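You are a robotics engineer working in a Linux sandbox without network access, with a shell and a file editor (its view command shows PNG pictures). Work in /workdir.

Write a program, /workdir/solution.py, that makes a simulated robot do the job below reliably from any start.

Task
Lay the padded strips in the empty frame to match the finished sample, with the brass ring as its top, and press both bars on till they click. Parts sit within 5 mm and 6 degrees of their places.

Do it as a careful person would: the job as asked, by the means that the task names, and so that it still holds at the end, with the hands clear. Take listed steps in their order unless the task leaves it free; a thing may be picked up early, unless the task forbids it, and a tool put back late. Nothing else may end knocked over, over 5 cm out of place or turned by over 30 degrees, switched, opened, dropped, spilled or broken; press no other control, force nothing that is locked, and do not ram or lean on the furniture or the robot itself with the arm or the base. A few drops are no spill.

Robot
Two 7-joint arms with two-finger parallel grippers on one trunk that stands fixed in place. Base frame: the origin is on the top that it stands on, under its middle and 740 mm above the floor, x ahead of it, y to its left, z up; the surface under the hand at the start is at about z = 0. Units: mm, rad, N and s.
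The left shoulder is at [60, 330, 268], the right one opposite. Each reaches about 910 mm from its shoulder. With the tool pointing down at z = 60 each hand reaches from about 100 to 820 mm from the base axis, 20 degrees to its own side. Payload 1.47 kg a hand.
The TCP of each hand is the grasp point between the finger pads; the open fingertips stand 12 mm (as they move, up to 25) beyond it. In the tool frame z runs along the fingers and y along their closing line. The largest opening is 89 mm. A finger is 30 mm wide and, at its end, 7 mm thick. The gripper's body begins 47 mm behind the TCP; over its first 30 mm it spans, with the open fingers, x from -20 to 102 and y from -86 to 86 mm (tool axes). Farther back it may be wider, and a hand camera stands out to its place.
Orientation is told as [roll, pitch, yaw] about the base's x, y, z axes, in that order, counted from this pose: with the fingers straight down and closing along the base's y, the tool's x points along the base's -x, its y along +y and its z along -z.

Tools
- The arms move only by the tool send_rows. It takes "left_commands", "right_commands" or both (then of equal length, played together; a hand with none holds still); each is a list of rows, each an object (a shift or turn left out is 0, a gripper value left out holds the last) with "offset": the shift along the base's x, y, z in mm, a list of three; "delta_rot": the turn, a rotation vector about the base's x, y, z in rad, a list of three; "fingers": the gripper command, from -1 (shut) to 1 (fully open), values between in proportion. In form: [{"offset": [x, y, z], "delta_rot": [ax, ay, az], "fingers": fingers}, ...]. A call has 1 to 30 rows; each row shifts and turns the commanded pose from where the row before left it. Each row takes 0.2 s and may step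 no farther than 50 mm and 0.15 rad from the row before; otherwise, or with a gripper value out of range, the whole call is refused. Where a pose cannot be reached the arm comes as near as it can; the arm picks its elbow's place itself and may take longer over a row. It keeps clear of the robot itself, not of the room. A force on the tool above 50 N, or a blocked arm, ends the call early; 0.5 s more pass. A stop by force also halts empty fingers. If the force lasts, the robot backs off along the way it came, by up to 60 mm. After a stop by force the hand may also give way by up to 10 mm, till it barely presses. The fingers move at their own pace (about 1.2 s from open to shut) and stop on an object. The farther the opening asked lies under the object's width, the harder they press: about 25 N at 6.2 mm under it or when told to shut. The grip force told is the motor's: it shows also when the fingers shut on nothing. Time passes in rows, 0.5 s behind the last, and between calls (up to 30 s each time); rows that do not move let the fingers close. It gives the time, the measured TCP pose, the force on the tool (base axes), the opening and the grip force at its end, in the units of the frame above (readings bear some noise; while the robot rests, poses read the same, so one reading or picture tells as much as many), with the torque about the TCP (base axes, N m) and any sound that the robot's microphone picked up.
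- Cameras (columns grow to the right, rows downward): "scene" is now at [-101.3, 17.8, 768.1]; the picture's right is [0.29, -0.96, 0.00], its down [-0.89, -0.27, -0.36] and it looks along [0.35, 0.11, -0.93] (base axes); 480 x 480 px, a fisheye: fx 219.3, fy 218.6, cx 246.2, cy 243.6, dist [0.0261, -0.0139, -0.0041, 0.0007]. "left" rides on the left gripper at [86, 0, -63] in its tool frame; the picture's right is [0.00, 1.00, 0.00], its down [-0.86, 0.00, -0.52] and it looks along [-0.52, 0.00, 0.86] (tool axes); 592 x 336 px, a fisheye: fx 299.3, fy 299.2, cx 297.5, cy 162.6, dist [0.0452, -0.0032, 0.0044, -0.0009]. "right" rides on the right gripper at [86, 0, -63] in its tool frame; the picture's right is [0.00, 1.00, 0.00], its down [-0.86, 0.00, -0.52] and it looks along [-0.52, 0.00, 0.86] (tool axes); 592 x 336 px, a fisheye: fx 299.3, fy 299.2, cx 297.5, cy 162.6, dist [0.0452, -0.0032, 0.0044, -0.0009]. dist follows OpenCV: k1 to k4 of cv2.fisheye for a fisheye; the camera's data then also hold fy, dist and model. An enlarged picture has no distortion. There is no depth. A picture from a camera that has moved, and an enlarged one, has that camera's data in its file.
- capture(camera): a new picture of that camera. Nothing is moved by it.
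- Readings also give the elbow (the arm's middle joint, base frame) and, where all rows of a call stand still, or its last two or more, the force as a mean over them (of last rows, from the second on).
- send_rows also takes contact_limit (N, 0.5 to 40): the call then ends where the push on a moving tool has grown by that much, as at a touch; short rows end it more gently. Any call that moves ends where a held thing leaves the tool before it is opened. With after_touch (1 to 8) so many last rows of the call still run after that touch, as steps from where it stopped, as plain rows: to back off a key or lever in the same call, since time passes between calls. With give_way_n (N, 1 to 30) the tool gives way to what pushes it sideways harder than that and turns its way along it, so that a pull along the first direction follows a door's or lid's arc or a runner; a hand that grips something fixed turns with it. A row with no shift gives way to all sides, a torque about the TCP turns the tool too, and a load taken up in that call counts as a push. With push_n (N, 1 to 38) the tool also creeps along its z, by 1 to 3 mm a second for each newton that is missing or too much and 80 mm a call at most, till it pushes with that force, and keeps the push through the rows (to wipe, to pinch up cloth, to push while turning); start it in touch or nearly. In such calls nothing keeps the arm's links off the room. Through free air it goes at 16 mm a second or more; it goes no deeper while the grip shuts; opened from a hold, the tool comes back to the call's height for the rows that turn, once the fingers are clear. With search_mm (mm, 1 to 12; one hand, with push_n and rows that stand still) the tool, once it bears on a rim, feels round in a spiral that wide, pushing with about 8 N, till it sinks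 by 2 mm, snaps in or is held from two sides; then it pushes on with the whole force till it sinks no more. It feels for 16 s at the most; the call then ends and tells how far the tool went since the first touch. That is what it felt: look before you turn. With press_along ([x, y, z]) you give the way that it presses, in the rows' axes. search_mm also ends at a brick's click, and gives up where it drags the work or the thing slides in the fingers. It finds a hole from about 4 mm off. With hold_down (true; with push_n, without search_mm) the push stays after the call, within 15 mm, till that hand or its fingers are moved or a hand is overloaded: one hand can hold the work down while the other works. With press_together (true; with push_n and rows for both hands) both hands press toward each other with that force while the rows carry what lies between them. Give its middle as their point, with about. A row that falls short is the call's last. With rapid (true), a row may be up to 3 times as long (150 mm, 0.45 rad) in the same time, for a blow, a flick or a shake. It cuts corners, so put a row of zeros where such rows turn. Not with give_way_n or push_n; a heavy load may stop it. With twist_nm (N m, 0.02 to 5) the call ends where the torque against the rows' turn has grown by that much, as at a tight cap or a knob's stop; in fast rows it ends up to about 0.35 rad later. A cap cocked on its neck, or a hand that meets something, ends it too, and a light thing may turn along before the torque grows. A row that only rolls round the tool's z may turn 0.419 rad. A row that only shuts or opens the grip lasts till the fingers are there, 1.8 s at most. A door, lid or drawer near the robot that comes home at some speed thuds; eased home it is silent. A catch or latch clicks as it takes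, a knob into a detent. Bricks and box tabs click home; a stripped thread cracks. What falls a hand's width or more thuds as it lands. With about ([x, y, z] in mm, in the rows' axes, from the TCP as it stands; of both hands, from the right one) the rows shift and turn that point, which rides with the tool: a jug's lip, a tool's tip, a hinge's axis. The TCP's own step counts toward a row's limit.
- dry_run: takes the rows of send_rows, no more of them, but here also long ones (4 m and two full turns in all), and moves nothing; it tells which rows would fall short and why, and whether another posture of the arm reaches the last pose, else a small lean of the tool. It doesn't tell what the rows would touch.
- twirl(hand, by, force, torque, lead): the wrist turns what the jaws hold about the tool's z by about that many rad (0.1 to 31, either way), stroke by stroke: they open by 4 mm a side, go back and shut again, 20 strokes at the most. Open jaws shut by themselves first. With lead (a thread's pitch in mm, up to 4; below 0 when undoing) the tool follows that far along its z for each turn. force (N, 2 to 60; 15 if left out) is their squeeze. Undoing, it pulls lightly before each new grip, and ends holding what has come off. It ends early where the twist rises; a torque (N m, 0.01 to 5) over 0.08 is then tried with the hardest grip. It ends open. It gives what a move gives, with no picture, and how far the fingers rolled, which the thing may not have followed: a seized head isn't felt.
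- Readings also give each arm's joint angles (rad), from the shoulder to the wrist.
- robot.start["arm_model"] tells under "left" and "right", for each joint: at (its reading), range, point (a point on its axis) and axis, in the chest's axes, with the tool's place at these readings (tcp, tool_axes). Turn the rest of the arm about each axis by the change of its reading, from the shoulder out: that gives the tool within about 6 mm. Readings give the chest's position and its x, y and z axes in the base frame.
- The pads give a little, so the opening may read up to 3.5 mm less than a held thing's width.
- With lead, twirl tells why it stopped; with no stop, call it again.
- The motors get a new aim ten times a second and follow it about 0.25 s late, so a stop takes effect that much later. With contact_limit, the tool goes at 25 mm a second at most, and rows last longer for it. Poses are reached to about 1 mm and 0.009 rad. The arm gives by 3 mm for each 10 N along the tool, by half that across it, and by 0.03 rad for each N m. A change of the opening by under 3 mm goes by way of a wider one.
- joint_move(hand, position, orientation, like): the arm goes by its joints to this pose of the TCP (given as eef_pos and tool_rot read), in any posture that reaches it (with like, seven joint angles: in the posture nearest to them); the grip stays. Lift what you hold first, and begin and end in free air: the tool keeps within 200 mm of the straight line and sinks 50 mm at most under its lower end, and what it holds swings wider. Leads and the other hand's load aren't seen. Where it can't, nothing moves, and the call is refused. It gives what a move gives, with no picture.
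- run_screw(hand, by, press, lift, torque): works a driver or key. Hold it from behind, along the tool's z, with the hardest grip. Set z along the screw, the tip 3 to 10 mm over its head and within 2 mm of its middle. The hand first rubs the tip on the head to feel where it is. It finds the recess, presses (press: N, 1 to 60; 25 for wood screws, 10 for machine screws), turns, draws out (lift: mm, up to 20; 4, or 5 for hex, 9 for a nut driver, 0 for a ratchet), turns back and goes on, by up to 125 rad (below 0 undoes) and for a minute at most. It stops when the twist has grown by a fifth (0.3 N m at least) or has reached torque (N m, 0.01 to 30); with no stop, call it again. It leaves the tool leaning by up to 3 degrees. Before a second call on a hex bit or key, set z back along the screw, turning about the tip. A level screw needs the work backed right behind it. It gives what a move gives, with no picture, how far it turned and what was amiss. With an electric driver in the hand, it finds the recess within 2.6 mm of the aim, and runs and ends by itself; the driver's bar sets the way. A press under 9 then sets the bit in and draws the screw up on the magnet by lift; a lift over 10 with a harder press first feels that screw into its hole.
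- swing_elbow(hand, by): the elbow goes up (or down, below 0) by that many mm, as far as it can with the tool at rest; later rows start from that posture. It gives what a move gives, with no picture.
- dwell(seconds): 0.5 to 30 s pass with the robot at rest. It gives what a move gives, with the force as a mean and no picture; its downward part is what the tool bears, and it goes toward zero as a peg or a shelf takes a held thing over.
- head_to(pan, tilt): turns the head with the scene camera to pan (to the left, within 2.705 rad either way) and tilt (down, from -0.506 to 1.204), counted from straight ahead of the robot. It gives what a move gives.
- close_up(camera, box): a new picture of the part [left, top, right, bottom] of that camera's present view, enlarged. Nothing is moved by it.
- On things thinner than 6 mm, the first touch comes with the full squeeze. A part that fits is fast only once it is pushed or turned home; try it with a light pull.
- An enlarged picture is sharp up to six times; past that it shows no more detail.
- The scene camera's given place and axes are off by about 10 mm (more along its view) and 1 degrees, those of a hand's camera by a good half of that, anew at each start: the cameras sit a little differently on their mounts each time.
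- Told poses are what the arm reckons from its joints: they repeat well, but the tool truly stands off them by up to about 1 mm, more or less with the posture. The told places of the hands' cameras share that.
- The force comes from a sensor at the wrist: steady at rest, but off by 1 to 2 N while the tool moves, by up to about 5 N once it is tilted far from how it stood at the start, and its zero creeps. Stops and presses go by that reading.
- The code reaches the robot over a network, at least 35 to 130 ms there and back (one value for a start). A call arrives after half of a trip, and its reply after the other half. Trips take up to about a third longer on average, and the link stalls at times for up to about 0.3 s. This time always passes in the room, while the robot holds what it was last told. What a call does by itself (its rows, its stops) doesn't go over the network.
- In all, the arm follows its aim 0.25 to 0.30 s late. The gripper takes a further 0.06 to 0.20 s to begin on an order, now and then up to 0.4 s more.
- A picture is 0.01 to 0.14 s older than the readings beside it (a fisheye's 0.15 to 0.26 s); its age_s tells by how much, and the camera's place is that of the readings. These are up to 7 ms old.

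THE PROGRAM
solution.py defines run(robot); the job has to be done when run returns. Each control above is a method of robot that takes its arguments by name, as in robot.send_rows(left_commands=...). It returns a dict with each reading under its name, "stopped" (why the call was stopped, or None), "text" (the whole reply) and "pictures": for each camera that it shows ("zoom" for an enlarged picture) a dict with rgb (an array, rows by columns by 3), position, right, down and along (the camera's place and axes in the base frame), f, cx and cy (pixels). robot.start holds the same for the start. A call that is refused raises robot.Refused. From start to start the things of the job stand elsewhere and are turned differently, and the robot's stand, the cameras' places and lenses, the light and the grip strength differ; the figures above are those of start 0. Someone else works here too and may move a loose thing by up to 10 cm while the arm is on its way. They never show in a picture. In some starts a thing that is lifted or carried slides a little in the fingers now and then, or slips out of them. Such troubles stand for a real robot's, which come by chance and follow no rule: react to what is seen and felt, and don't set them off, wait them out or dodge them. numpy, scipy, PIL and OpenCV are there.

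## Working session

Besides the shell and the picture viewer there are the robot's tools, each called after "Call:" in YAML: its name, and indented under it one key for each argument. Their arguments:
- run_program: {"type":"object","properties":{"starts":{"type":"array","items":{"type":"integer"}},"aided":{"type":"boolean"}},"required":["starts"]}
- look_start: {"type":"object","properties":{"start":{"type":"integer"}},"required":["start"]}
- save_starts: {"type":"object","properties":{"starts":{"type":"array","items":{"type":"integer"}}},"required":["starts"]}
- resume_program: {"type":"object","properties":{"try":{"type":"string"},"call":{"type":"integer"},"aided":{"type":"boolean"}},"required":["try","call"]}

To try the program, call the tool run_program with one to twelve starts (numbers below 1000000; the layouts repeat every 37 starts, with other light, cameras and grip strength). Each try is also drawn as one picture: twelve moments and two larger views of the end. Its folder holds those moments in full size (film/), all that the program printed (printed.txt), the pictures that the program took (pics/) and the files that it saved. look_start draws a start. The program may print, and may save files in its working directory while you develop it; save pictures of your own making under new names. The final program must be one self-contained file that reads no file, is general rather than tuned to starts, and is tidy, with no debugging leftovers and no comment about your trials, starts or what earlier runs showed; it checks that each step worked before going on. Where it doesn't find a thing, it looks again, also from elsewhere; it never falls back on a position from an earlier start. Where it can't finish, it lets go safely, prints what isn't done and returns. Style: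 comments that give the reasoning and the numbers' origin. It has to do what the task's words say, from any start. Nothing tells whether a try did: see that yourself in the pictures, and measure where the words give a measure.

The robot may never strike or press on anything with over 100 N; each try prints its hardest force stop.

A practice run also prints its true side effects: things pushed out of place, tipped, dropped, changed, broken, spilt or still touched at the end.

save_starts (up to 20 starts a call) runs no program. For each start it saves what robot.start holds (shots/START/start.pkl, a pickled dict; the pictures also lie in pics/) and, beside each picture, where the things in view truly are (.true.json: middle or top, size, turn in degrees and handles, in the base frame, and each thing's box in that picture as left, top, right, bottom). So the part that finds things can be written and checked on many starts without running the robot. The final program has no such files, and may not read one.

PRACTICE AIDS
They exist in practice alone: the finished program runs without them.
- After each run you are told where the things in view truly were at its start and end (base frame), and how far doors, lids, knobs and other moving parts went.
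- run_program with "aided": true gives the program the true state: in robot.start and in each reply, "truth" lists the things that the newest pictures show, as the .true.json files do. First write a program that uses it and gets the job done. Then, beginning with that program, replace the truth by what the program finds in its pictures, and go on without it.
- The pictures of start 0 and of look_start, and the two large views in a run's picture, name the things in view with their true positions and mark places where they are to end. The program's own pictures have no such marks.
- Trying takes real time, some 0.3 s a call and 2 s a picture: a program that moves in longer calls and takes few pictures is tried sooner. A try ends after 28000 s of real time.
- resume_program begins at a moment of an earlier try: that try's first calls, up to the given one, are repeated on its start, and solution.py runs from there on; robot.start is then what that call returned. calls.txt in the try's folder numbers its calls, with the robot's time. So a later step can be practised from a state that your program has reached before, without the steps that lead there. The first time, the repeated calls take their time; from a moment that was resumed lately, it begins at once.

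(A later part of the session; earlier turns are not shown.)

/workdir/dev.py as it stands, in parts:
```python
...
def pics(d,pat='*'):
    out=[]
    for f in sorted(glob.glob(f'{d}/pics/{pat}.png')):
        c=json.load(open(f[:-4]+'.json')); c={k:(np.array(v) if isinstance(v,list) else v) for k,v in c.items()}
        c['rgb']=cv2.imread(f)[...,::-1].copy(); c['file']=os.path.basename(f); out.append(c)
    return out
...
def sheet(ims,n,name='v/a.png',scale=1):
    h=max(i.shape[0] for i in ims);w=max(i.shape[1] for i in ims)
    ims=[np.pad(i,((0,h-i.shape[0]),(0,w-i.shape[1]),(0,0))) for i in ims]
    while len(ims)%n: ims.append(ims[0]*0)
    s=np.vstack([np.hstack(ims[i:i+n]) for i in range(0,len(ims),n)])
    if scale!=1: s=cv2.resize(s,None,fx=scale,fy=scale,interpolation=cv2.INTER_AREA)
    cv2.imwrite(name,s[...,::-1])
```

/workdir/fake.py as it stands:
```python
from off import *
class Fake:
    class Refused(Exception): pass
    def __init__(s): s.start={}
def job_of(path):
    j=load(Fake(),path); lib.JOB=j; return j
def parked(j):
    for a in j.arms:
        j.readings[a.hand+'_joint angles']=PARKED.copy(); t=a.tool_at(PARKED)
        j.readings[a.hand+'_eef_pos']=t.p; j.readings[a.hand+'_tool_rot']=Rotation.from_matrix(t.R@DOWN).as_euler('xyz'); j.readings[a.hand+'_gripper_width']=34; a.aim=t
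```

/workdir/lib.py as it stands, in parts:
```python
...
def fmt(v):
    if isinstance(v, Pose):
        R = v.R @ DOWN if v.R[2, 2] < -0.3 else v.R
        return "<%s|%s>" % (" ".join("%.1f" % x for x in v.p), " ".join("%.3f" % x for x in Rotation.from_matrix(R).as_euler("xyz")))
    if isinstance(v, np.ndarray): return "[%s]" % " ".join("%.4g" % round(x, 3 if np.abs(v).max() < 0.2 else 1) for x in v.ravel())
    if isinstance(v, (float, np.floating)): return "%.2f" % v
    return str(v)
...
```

Call:
run_program:
  starts: [0,1]
  aided: true

```text
start 0: the program ran to its end; ended at 220 s after 166 calls; force stops 0; side effects: none; picture: runs/018_start0/film.png
truly, at the start (base frame, mm): patchwork frame middle [355.0, 225.0, 11.0], turned -91.0 degrees; long padded strip middle [592.0, 559.0, 9.0], turned -131.0 degrees; short padded strip middle [260.0, 447.0, 17.0], turned 169.0 degrees; short padded strip middle [293.0, 633.0, 17.0], turned -11.0 degrees; short padded strip middle [165.0, 275.0, 9.0], turned 121.0 degrees; long padded strip middle [167.0, 506.0, 9.0], turned -94.0 degrees; short padded strip middle [195.0, 377.0, 12.0], turned -145.0 degrees; short padded strip middle [380.0, 433.0, 17.0], turned 99.0 degrees; long padded strip middle [298.0, 553.0, 17.0], turned -39.0 degrees; short padded strip middle [437.0, 552.0, 17.0], turned -90.0 degrees; padded square middle [437.0, 428.0, 17.0], turned -90.0 degrees; short padded strip middle [149.0, -28.0, 13.0], turned -5.0 degrees; long padded strip middle [68.0, 164.0, 9.0], turned 141.0 degrees; long padded strip middle [293.0, -8.0, 17.0], turned -90.0 degrees; short padded strip middle [422.0, -57.0, 17.0], turned -13.0 degrees; long padded strip middle [397.0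, -161.0, 17.0], turned -4.0 degrees
truly, at the end (base frame, mm): 
py", line 1873, in run
    job.put_in(p)
    ~~~~~~~~~~^^^
  File "solution.py", line 1746, in put_in
    self.take(part)
    ~~~~~~~~~^^^^^^
  File "solution.py", line 1481, in take
    self.measure(part)
    ~~~~~~~~~~~~^^^^^^
  File "solution.py", line 1472, in measure
    raise Trouble(f"two views of {part} don't agree")
<run_path>.Trouble: two views of the white piece of 172 mm don't agree

=======================================================================================================================================================================================================================================================================================================================================================================================================================================================================================================================================================================================================================================================================================================================================================================================================================================================================================================================================================================================================================================================================================================================================================================================================================================================================================================================================================================================================================================================================================================================================================================================================================================================================================================================================================================================================================================================================================================================================================================================================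=============================================================================================================================================================================

start 1: the program ran to its end; ended at 581 s after 461 calls; force stops 0; side effects: none; picture: runs/018_start1/film.png
truly, at the start (base frame, mm): patchwork frame middle [366.0, 230.0, 11.0], turned -90.0 degrees; long padded strip middle [245.0, 552.0, 17.0], turned -90.0 degrees; short padded strip middle [425.0, 422.0, 17.0], turned -163.0 degrees; short padded strip middle [293.0, 582.0, 17.0], turned -90.0 degrees; short padded strip middle [281.0, 398.0, 17.0], turned -47.0 degrees; long padded strip middle [343.0, 587.0, 17.0], turned -93.0 degrees; short padded strip middle [389.0, 663.0, 17.0], turned -77.0 degrees; short padded strip middle [138.0, 459.0, 9.0], turned 76.0 degrees; long padded strip middle [429.0, 503.0, 17.0], turned -105.0 degrees; short padded strip middle [611.0, 482.0, 9.0], turned 109.0 degrees; padded square middle [199.0, 245.0, 9.0], turned 116.0 degrees; short padded strip middle [245.0, -18.0, 17.0], turned -90.0 degrees; long padded strip middle [337.0, -44.0, 17.0], turned -176.0 degrees; long padded strip middle [144.0, 107.0, 9.0], turned 40.0 degrees; short padded strip middle [572.0, -21.0, 9.0], turned -174.0 degrees; long padded strip middle [113.0, -87.0, 9.0], turned 90.0 degrees
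truly, at the end (base frame, mm): patchwork frame middle [365.0, 226.0, 11.0], turned -90.0 degrees; long padded strip middle [245.0, 552.0, 17.0], turned -90.0 degrees; short padded strip middle [349.0, 199.0, 15.0], turned -180.0 degrees; short padded strip middle [352.0, 159.0, 15.0], turned -180.0 degrees; short padded strip middle [338.0, 272.0, 15.0], turned -180.0 degrees; long padded strip middle [263.0, 215.0, 15.0], turned 90.0 degrees; short padded strip middle [338.0, 251.0, 15.0], turned -180.0 degrees; short padded strip middle [138.0, 459.0, 9.0], turned 76.0 degrees; long padded strip middle [302.0, 215.0, 15.0], turned -90.0 degrees; short padded strip middle [349.0, 139.0, 15.0], turned 0.0 degrees; padded square middle [348.0, 225.0, 15.0], turned -179.0 degrees; short padded strip middle [245.0, -18.0, 17.0], turned -90.0 degrees; long padded strip middle [321.0, 214.0, 15.0], turned -90.0 degrees; long padded strip middle [144.0, 107.0, 9.0], turned 40.0 degrees; short padded strip middle [347.0, 178.0, 15.0], turned -180.0 degrees; long padded strip middle [282.0, 215.0, 15.0], turned 90.0 degrees
olution.py", line 1746, in put_in
    self.take(part)
    ~~~~~~~~~^^^^^^
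  File "solution.py", line 1481, in take
    self.measure(part)
    ~~~~~~~~~~~~^^^^^^
  File "solution.py", line 1457, in measure
    grasp = self.best_grasp(part)
  File "solution.py", line 1414, in best_grasp
    raise Trouble(f"no hand can get at {part}")
<run_path>.Trouble: no hand can get at the blue piece of 132 mm

===========================================================================================================================================================================================================================================================================================================================================================================================================================================================================================================================================================================================================================================================================================================================================================================================================================================================================================================================================================================================================================================================================================================================================================================================================================================================================================================================================================================================================================================================================================================================================================================================================================================================================================================================================================================================================================================================================================================================================================================================================================================================================================================================================================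=========================
```

```bash
cd /workdir; grep -v "stopped in row . (']\|====" runs/018_start0/printed.txt | cut -c1-170 | head -30; echo; grep -v "stopped in row . (']\|====\|peek\|locate\| lay \|saved\| frame " runs/018_start1/printed.txt | cut -c1-150 | head -120
```

```text
  36 #30 calibrated right <340.9 225.1 0.0|0.000 0.000 -1.587> mount=[6.8 5.9 -8.3 -0.5 -0.3 -0.3] tip=0.18
  67 #53 calibrated left <341.0 225.1 0.0|0.000 0.000 -1.578> mount=[-1 4.4 9.4 0.4 0.1 -0.9] tip=0.38
  88 #69 locate the white piece of 172 mm <304.3 549.8 13.3|0.098 0.010 -0.667> blob=84.38 length=171.92 o=0.53 e=0.36 f=0.81
  93 #74 fit the white piece of 172 mm <297.0 554.6 18.5|1.855 0.009 2.484> o=0.44 e=0.21 f=0.91 truth=[167.0, 506.0, 9.0],-94.0,0
the white piece of 172 mm: two views of the white piece of 172 mm don't agree
  99 #78 locate the white piece of 172 mm <435.9 578.7 21.1|1.629 0.075 1.518> blob=88.88 length=170.23 o=0.74 e=0.82 f=1.00
 103 #82 fit the white piece of 172 mm <435.7 577.5 21.9|1.759 0.029 1.575> o=0.68 e=0.39 f=1.00 truth=[167.0, 506.0, 9.0],-94.0,0
 106 #85 fit the white piece of 172 mm <438.1 575.6 20.0|-0.012 -0.005 -1.565> o=0.70 e=0.32 f=0.88 truth=[167.0, 506.0, 9.0],-94.0,0
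 113 #88 grip left <438.1 593.9 48.4|-0.014 -0.002 -1.566> want=[438.3 593.7 48.7] width=19.20 direct=False
 114 #89 set down <620.0 720.0 13.3|1.000 0.000 -1.963> <604.8 746.0 28.7|1.000 0.002 -1.961> way=1
 122 #93 down <604.9 746.8 29.5|1.000 0.000 -1.964> want=[604.8 746 28.7] force=[-1.1 0.2 0.8]
 122 #94 peek <604.9 746.8 29.5|1.000 0.000 -1.964> 19.20 [-1.1 0.2 0.8] [167.0, 506.0, 9.0],-94.0,0
 123 #96 peek <605.1 746.3 30.8|1.002 0.002 -1.963> 24.80 [0.1 0.6 2.7] [167.0, 506.0, 9.0],-94.0,0
 125 #98 peek <595.7 749.8 31.5|1.002 -0.002 -1.964> 24.80 [0.1 -0.4 1.3] [167.0, 506.0, 9.0],-94.0,0
 131 #102 locate the white piece of 172 mm <604.4 699.3 16.1|1.610 -0.046 1.203> blob=147.36 length=166.91 o=0.59 e=0.00 f=0.71
 134 #105 fit the white piece of 172 mm <604.7 690.1 10.6|-1.571 -0.002 1.182> o=0.61 e=0.65 f=0.90 truth=[167.0, 506.0, 9.0],-94.0,0
 136 #108 fit the white piece of 172 mm <603.8 689.8 9.5|0.000 -0.002 1.179> o=0.57 e=0.47 f=0.92 truth=[167.0, 506.0, 9.0],-94.0,0
 143 #112 grip left <620.4 729.3 38.6|0.002 0.007 -1.969> want=[620.3 729.6 38.5] width=18.00 direct=True
the white piece of 172 mm: the fingers shut to 18.0 mm on the white piece of 172 mm
 150 #117 locate the white piece of 172 mm <612.2 705.7 9.6|0.010 -0.013 1.184> blob=149.45 length=167.56 o=0.86 e=0.89 f=0.59
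 154 #121 fit the white piece of 172 mm <612.0 709.7 10.4|1.571 0.001 1.175> o=0.62 e=0.46 f=0.79 truth=[167.0, 506.0, 9.0],-94.0,0
 157 #124 fit the white piece of 172 mm <611.9 710.0 10.6|1.570 0.001 1.175> o=0.64 e=0.32 f=0.86 truth=[167.0, 506.0, 9.0],-94.0,0
 164 #127 grip left <619.3 726.7 40.3|0.000 0.000 -1.967> want=[618.8 726.6 40.4] width=18.00 direct=False
 165 #128 set down <350.0 -330.0 13.0|0.571 0.000 -0.785> <380.6 -325.2 29.1|1.000 0.000 2.357> way=1.00
 174 #132 down <381.2 -325.2 29.1|0.999 0.000 2.360> want=[380.6 -325.2 29.1] force=[0.2 -0.3 0.6]
 174 #133 peek <381.2 -325.2 29.1|0.999 0.000 2.360> 18.00 [0.2 -0.3 0.6] [149.0, -28.0, 13.0],-5.0,3
 175 #135 peek <381.1 -325.5 30.3|1.000 0.000 2.360> 22.80 [-0.9 -1.1 2.6] [149.0, -28.0, 13.0],-5.0,3
 176 #137 peek <388.7 -317.9 31.4|1.000 0.000 2.361> 22.80 [-0.3 -0.4 1.3] None
 216 #162 locate the white piece of 172 mm <160.8 495.4 4.7|0.616 -0.030 1.494> blob=110.19 length=190.66 o=0.80 e=0.66 f=1.00
 216 #162 locate the white piece of 172 mm <301.7 552.9 24.7|-1.766 -0.037 2.473> blob=93.96 length=167.33 o=0.53 e=0.42 f=0.81

  37 #30 calibrated right <351.4 229.7 0.0|0.000 0.000 -1.562> mount=[-0.8 -3.9 -4.3 -1.1 1.2 -2.1] tip=-0.02
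  68 #53 calibrated left <351.1 229.9 0.0|0.000 0.000 -1.558> mount=[0.7 3 -7 -1.3 1.1 -2.1] tip=0.08
  85 #68 fit the white piece of 172 mm <343.2 585.1 17.5|0.000 -0.000 1.524> o=0.82 e=0.38 f=1.00 truth=[343.0, 587.0, 17.0],-93.0,0
  92 #72 grip left <344.5 606.6 46.2|-0.007 0.000 -1.613> want=[344.2 606.7 46.1] width=19.80 direct=True
 100 #79 in hand <-21.5 -0.0 28.7|0.000 -0.000 -3.142> <-19.1 0.7 28.7|0.001 0.003 3.131> sure=0.74
 104 #81 lower <268.5 203.1 44.5|0.000 0.002 1.571> want=[268.8 203 44.9] force=[0.6 -0.4 0.5] free=False
 106 #83 end <264.6 198.8 45.1|0.000 0.007 1.574> want=[264.9 199 44.9] force=[0.3 1.8 -0.8] turn=[0.004 -0.001 -0]
 112 #87 touch proud=0.00 force=[-0.2 0.1 1.2]
 119 #94 fit the white piece of 152 mm <609.7 482.6 9.4|-0.001 -0.000 1.919> o=0.74 e=0.40 f=0.97 truth=[611.0, 482.0, 9.0],109.0,0
 125 #97 grip left <612.2 475.0 37.9|0.002 -0.003 1.922> want=[612.4 475.1 37.9] width=19.80 direct=True
 136 #105 in hand <-7.9 -0.0 28.5|0.000 0.003 0.000> <-7.2 0.9 30.3|0.001 -0.028 -0.021> sure=0.92
 139 #107 lower <349.7 146.2 46.3|-0.002 0.026 -0.005> want=[349.5 146 46.6] force=[0.2 0.1 0] free=False
 143 #111 end <345.7 141.9 46.2|-0.002 0.023 -0.004> want=[345.7 142.1 46.6] force=[-0.1 3 0.4] turn=[0.002 0.005 -0.001]
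 149 #115 touch proud=-0.10 force=[-0.3 0.4 1.1]
 157 #122 fit the pink piece of 132 mm <112.7 -87.0 9.2|0.000 -0.000 1.593> o=0.83 e=0.66 f=0.95 truth=[113.0, -87.0, 9.0],90.0,0
 164 #127 grip left <112.5 -87.0 37.3|-0.004 -0.007 1.592> want=[112.7 -87 37.7] width=0.00 direct=True
the pink piece of 132 mm: the fingers shut to 0.0 mm on the pink piece of 132 mm
 175 #135 fit the pink piece of 132 mm <173.7 -148.3 10.9|-1.452 0.041 1.599> o=0.82 e=0.57 f=0.98 truth=[175.0, -149.0, 9.0],91.0,0
the pink piece of 132 mm: joint_move was refused: it found no way there; nothing moved
 182 #143 fit the pink piece of 132 mm <174.2 -149.1 9.2|0.000 -0.000 1.602> o=0.80 e=0.58 f=0.95 truth=[175.0, -149.0, 9.0],91.0,0
 190 #149 grip left <174.4 -149.4 37.9|-0.002 -0.002 1.602> want=[174.2 -149.1 37.7] width=19.80 direct=True
 195 #153 in hand <-0.2 0.0 28.7|-0.000 0.002 0.000> <-0.9 0.7 29.8|0.001 -0.023 -0.012> sure=0.82
 199 #155 lower <288.6 220.7 49.9|0.003 0.023 1.573> want=[288.6 220.6 50.4] force=[0.1 0.1 -0.2] free=True
 203 #159 end <284.1 216.3 50.2|0.002 0.019 1.567> want=[284.8 216.6 50.4] force=[0.4 0.7 -0.1] turn=[-0.004 -0.002 0.005]
 208 #163 touch proud=0.00 force=[0.2 -0.3 0.8]
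 217 #170 fit the pink piece of 112 mm <292.3 580.9 17.5|0.000 -0.000 1.585> o=0.80 e=0.52 f=0.99 truth=[293.0, 582.0, 17.0],-90.0,0
 223 #174 grip left <291.9 580.4 46.0|0.000 -0.007 1.585> want=[292.3 580.9 46] width=19.80 direct=True
 228 #178 in hand <-0.3 -0.0 28.5|-0.000 0.007 0.000> <3.0 0.8 27.4|0.001 -0.073 -0.017> sure=0.50
 231 #180 lower <360.4 164.8 51.0|-0.002 0.073 -0.007> want=[359.9 165 51.1] force=[0.2 0.1 -0.2] free=True
 235 #184 end <355.5 160.7 50.9|0.002 0.072 -0.002> want=[356 161 51.1] force=[1.4 2.3 -0.4] turn=[-0.002 0.001 -0.002]
 241 #188 touch proud=0.00 force=[-0.3 0.2 0.8]
 247 #195 fit the cream piece of 92 mm <428.1 501.8 17.3|0.000 -0.000 1.331> o=0.82 e=0.53 f=1.00 truth=[429.0, 503.0, 17.0],-105.0,0
 252 #198 grip left <427.7 501.8 45.6|0.000 0.000 1.333> want=[428.1 501.8 45.9] width=19.80 direct=True
 260 #205 in hand <-0.1 -0.0 28.3|-0.000 -0.000 0.000> <-1.8 0.6 28.4|0.001 -0.027 -0.015> sure=0.86
 265 #207 lower <308.8 217.8 50.4|0.000 0.028 1.572> want=[308.2 219 50.4] force=[0.3 -0.1 -0.2] free=True
 266 #208 end <304.5 215.0 50.5|-0.002 0.026 1.574> want=[304.4 215.1 50.4] force=[1.3 2.1 -0.4] turn=[-0.001 0.003 -0.004]
 271 #212 touch proud=-0.10 force=[-0.3 0 0.5]
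 280 #220 fit the cream piece of 72 mm <570.8 -21.2 9.2|0.000 0.000 0.126> o=0.80 e=0.68 f=0.94 truth=[572.0, -21.0, 9.0],-174.0,0
 285 #223 grip left <570.7 -20.9 37.5|-0.002 0.002 0.129> want=[570.8 -21.2 37.7] width=19.80 direct=True
 293 #230 in hand <-0.1 -0.0 28.3|-0.000 -0.002 0.000> <-1.9 0.4 29.6|0.000 -0.037 -0.006> sure=0.96
 296 #232 lower <353.9 185.1 50.9|0.005 0.037 0.009> want=[353.4 185.1 50.6] force=[0.2 0 -0.5] free=True
 300 #236 end <349.3 181.2 50.6|0.005 0.038 0.010> want=[349.5 181.1 50.6] force=[0.4 -0.1 -0.4] turn=[-0.005 -0.001 -0.004]
 306 #240 touch proud=-0.10 force=[-0.1 0.3 0.4]
 313 #247 fit the yellow piece of 52 mm <337.7 -43.9 17.3|0.000 -0.000 -3.073> o=0.82 e=0.72 f=0.89 truth=[337.0, -44.0, 17.0],-176.0,0
 321 #253 grip left <337.1 -43.7 46.3|-0.002 -0.004 0.072> want=[337.7 -43.9 45.8] width=19.80 direct=True
 326 #257 in hand <-0.5 -0.0 29.0|0.000 -0.004 -3.142> <-1.7 0.5 31.2|-0.000 0.071 3.139> sure=0.94
 330 #259 lower <328.5 220.0 51.3|-0.002 0.075 1.580> want=[328.2 220.6 51] force=[0.3 0.1 -0.3] free=True
 333 #263 end <325.1 216.8 50.9|0.005 0.079 1.588> want=[324.4 216.7 51] force=[0.3 0.7 -0.8] turn=[0.008 -0.005 -0.004]
 339 #267 touch proud=0.00 force=[0 0 0.7]
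 347 #274 fit the yellow piece of 32 mm <424.0 421.3 17.1|-0.000 -0.000 0.284> o=0.84 e=0.69 f=0.91 truth=[425.0, 422.0, 17.0],-163.0,0
 354 #278 grip left <424.4 421.3 45.8|0.005 0.000 -2.855> want=[424 421.3 45.6] width=19.80 direct=True
 358 #282 in hand <-0.3 -0.0 28.7|-0.000 -0.000 -3.142> <-2.3 0.6 30.9|-0.000 0.063 -3.142> sure=0.93
 361 #284 lower <354.0 202.9 51.0|0.000 0.063 -3.128> want=[353.9 202.9 50.9] force=[0.1 0.3 -0.5] free=True
 362 #285 end <350.1 199.1 50.9|0.000 0.063 -3.126> want=[350.1 199 50.9] force=[0.3 0.1 -0.7] turn=[-0 0 -0.001]
 368 #289 touch proud=0.10 force=[-0.2 0.4 0.9]
 382 #300 fit the red piece of 32 mm <198.9 244.1 8.5|0.000 -0.000 0.476> o=0.79 e=0.75 f=0.95 truth=[199.0, 245.0, 9.0],116.0,0
 387 #303 grip right <198.8 243.9 36.5|0.002 0.002 -1.096> want=[198.9 244 36.5] width=31.50 direct=True
 392 #307 in hand <0.0 0.0 28.0|0.002 0.000 -1.571> <0.3 -1.1 27.3|0.003 -0.007 -1.571> sure=0.79
 395 #309 lower <352.7 230.3 49.5|-0.007 0.004 0.013> want=[353 230.5 49.7] force=[0.7 0.4 -0.2] free=True
 398 #313 end <349.4 226.7 49.5|-0.007 0.003 0.012> want=[349.1 226.5 49.7] force=[0.8 0.3 0] turn=[0 -0 -0.002]
 404 #317 touch proud=0.10 force=[0.4 -0.2 0.6]
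 421 #328 fit the green piece of 52 mm <389.2 661.9 16.9|0.000 -0.000 1.805> o=0.82 e=0.73 f=0.93 truth=[389.0, 663.0, 17.0],-77.0,0
 426 #331 grip left <389.2 662.2 45.2|0.002 -0.002 -1.337> want=[389.2 661.9 45.5] width=20.10 direct=True
 431 #335 in hand <-0.2 -0.0 28.3|-0.000 -0.002 3.142> <-1.1 0.8 29.4|-0.000 0.042 3.140> sure=0.91
 434 #337 lower <342.5 255.5 50.8|0.002 0.044 -3.135> want=[342.7 254.9 50.6] force=[0.3 0 -0.4] free=True
 437 #341 end <339.1 251.5 50.7|0.002 0.043 -3.135> want=[338.8 251 50.6] force=[0.2 -0.1 -0.7] turn=[0.002 0.001 0.005]
 442 #345 touch proud=0.10 force=[-0.3 0 0.4]
 453 #354 fit the green piece of 72 mm <534.6 -103.7 14.5|0.006 0.163 0.200> o=0.86 e=0.84 f=0.96 truth=[347.0, 178.0, 15.0],-180.0,0
 459 #357 grip left <539.1 -102.9 42.7|-0.009 -0.161 -2.942> want=[539.1 -102.9 42.7] width=19.80 direct=True
 465 #362 in hand <-0.0 0.0 28.6|0.000 0.002 3.142> <-0.6 0.2 29.1|0.000 -0.011 3.139> sure=0.89
 468 #364 lower <379.7 230.7 50.3|0.002 -0.009 -1.562> want=[379.2 230.7 50.2] force=[0.3 0 -0.5] free=True
 472 #368 end <375.1 227.5 50.0|0.002 -0.009 -1.561> want=[375.4 226.7 50.2] force=[0.3 0 -0.7] turn=[-0.002 0.002 0.002]
 477 #372 touch proud=0.00 force=[-0.2 0.2 0.5]
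 485 #380 fit the orange piece of 92 mm <281.3 397.9 17.5|0.000 -0.000 2.329> o=0.77 e=0.57 f=0.98 truth=[281.0, 398.0, 17.0],-47.0,0
 490 #383 grip left <303.2 375.0 45.8|-0.002 -0.002 -0.810> want=[303.3 374.7 46] width=19.80 direct=False
 491 #384 set down <560.0 450.0 9.0|0.000 0.000 1.571> <560.0 418.3 37.3|-0.000 -0.002 -1.571> way=0
 497 #387 down <560.1 418.7 37.3|0.000 -0.001 -1.569> want=[560 418.3 37.3] force=[-0.5 -0.1 0.4]
 508 #399 fit the orange piece of 92 mm <560.6 451.1 9.3|-0.000 -0.000 1.585> o=0.81 e=0.68 f=0.97 truth=[560.0, 451.0, 9.0],-90.0,0
 515 #405 grip left <561.1 451.4 38.5|-0.002 -0.005 -1.557> want=[560.6 451.1 37.8] width=19.80 direct=True
 522 #410 in hand <-0.2 -0.0 29.2|0.000 -0.005 3.142> <-0.5 0.7 29.5|-0.000 0.005 3.129> sure=0.92
 525 #412 lower <343.3 274.9 50.3|0.004 0.005 -3.138> want=[342.6 274.9 50.1] force=[0.2 0 -0.6] free=True
 526 #413 end <338.8 271.2 50.2|0.004 0.005 -3.138> want=[338.8 270.9 50.1] force=[0.1 0.1 -0.7] turn=[0.004 0 -0.002]
 532 #417 touch proud=0.00 force=[-0.1 0.1 0.1]
 540 #425 fit the orange piece of 112 mm <376.5 -203.6 17.2|-0.000 -0.000 0.471> o=0.84 e=0.70 f=0.99 truth=[352.0, 159.0, 15.0],-180.0,0
 546 #429 grip left <376.3 -203.4 45.7|0.004 0.005 -2.670> want=[376.5 -203.6 45.8] width=19.80 direct=True
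 551 #433 in hand <-0.1 0.0 28.5|-0.000 0.005 -3.142> <-0.7 0.4 28.4|-0.001 -0.002 3.130> sure=0.86
 554 #435 lower <399.4 230.1 50.4|0.002 -0.004 -1.566> want=[398.9 230.7 50.1] force=[0.1 0.2 -0.4] free=True
 557 #438 end <395.2 226.7 50.2|0.005 -0.005 -1.566> want=[395 226.8 50.1] force=[0.1 0.2 -0.6] turn=[0.003 0.004 -0.001]
 563 #442 touch proud=-0.10 force=[-0.2 0.1 0.3]
the blue piece of 132 mm: no hand can get at the blue piece of 132 mm
no hand can get at the blue piece of 132 mm
the blue piece of 132 mm: no hand can get at the blue piece of 132 mm
no hand can get at the blue piece of 132 mm
the blue piece of 132 mm: no hand can get at the blue piece of 132 mm
END no hand can get at the blue piece of 132 mm Traceback (most recent call last):
  File "solution.py", line 1873, in run
    job.put_in(p)
    ~~~~~~~~~~^^^
  File "solution.py", line 1746, in put_in
    self.take(part)
    ~~~~~~~~~^^^^^^
  File "solution.py", line 1481, in take
    self.measure(part)
    ~~~~~~~~~~~~^^^^^^
  File "solution.py", line 1457, in measure
    grasp = self.best_grasp(part)
  File "solution.py", line 1414, in best_grasp
    raise Trouble(f"no hand can get at {part}")
<run_path>.Trouble: no hand can get at the blue piece of 132 mm
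```

```bash
cd /workdir && grep "locate the blue" runs/018_start1/printed.txt | cut -c1-170; cat > t6.py <<'E'
from fake import *
j=job_of('runs/018_start1/p12.pkl'); parked(j)
for p in j.parts[13:]: print(p, p.pose and fmt(p.pose))
P=pics('runs/018_start1','5[5-9]*')+pics('runs/018_start1','6*')
print([p['file'] for p in P][-5:])
sheet([p['rgb'] for p in P[-4:]],2)
E
python t6.py
```

```text
 574 #452 locate the blue piece of 132 mm <141.8 477.8 7.2|0.152 -0.012 1.329> blob=85.84 length=132.10 o=0.53 e=0.00 f=0.65
 577 #455 locate the blue piece of 132 mm <138.0 457.1 5.3|-0.134 0.041 1.330> blob=117.05 length=132.88 o=0.93 e=0.95 f=1.00
 579 #458 locate the blue piece of 132 mm <137.1 453.0 -0.2|-0.073 0.059 1.329> blob=118.92 length=137.22 o=0.85 e=0.93 f=1.00
 581 #461 locate the blue piece of 132 mm <137.8 455.2 0.9|-0.130 0.050 1.330> blob=118.52 length=134.08 o=0.85 e=0.93 f=1.00
the blue piece of 132 mm None
the blue piece of 152 mm <148.9 111.0 13.0|0.000 0.000 0.701>
the teal piece of 172 mm <251.2 -11.2 13.0|0.000 0.000 1.571>
the teal piece of 192 mm <251.2 513.8 13.0|0.000 0.000 1.571>
a bar <508.0 561.3 13.0|0.000 0.000 1.527>
a bar <471.2 -53.8 13.0|0.000 0.000 1.571>
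[]Traceback (most recent call last):
  File "/workdir/t6.py", line 6, in <module>
    sheet([p['rgb'] for p in P[-4:]],2)
    ~~~~~^^^^^^^^^^^^^^^^^^^^^^^^^^^^^^
  File "/workdir/dev.py", line 22, in sheet
    h=max(i.shape[0] for i in ims);w=max(i.shape[1] for i in ims)
ValueError: max() iterable argument is empty
```

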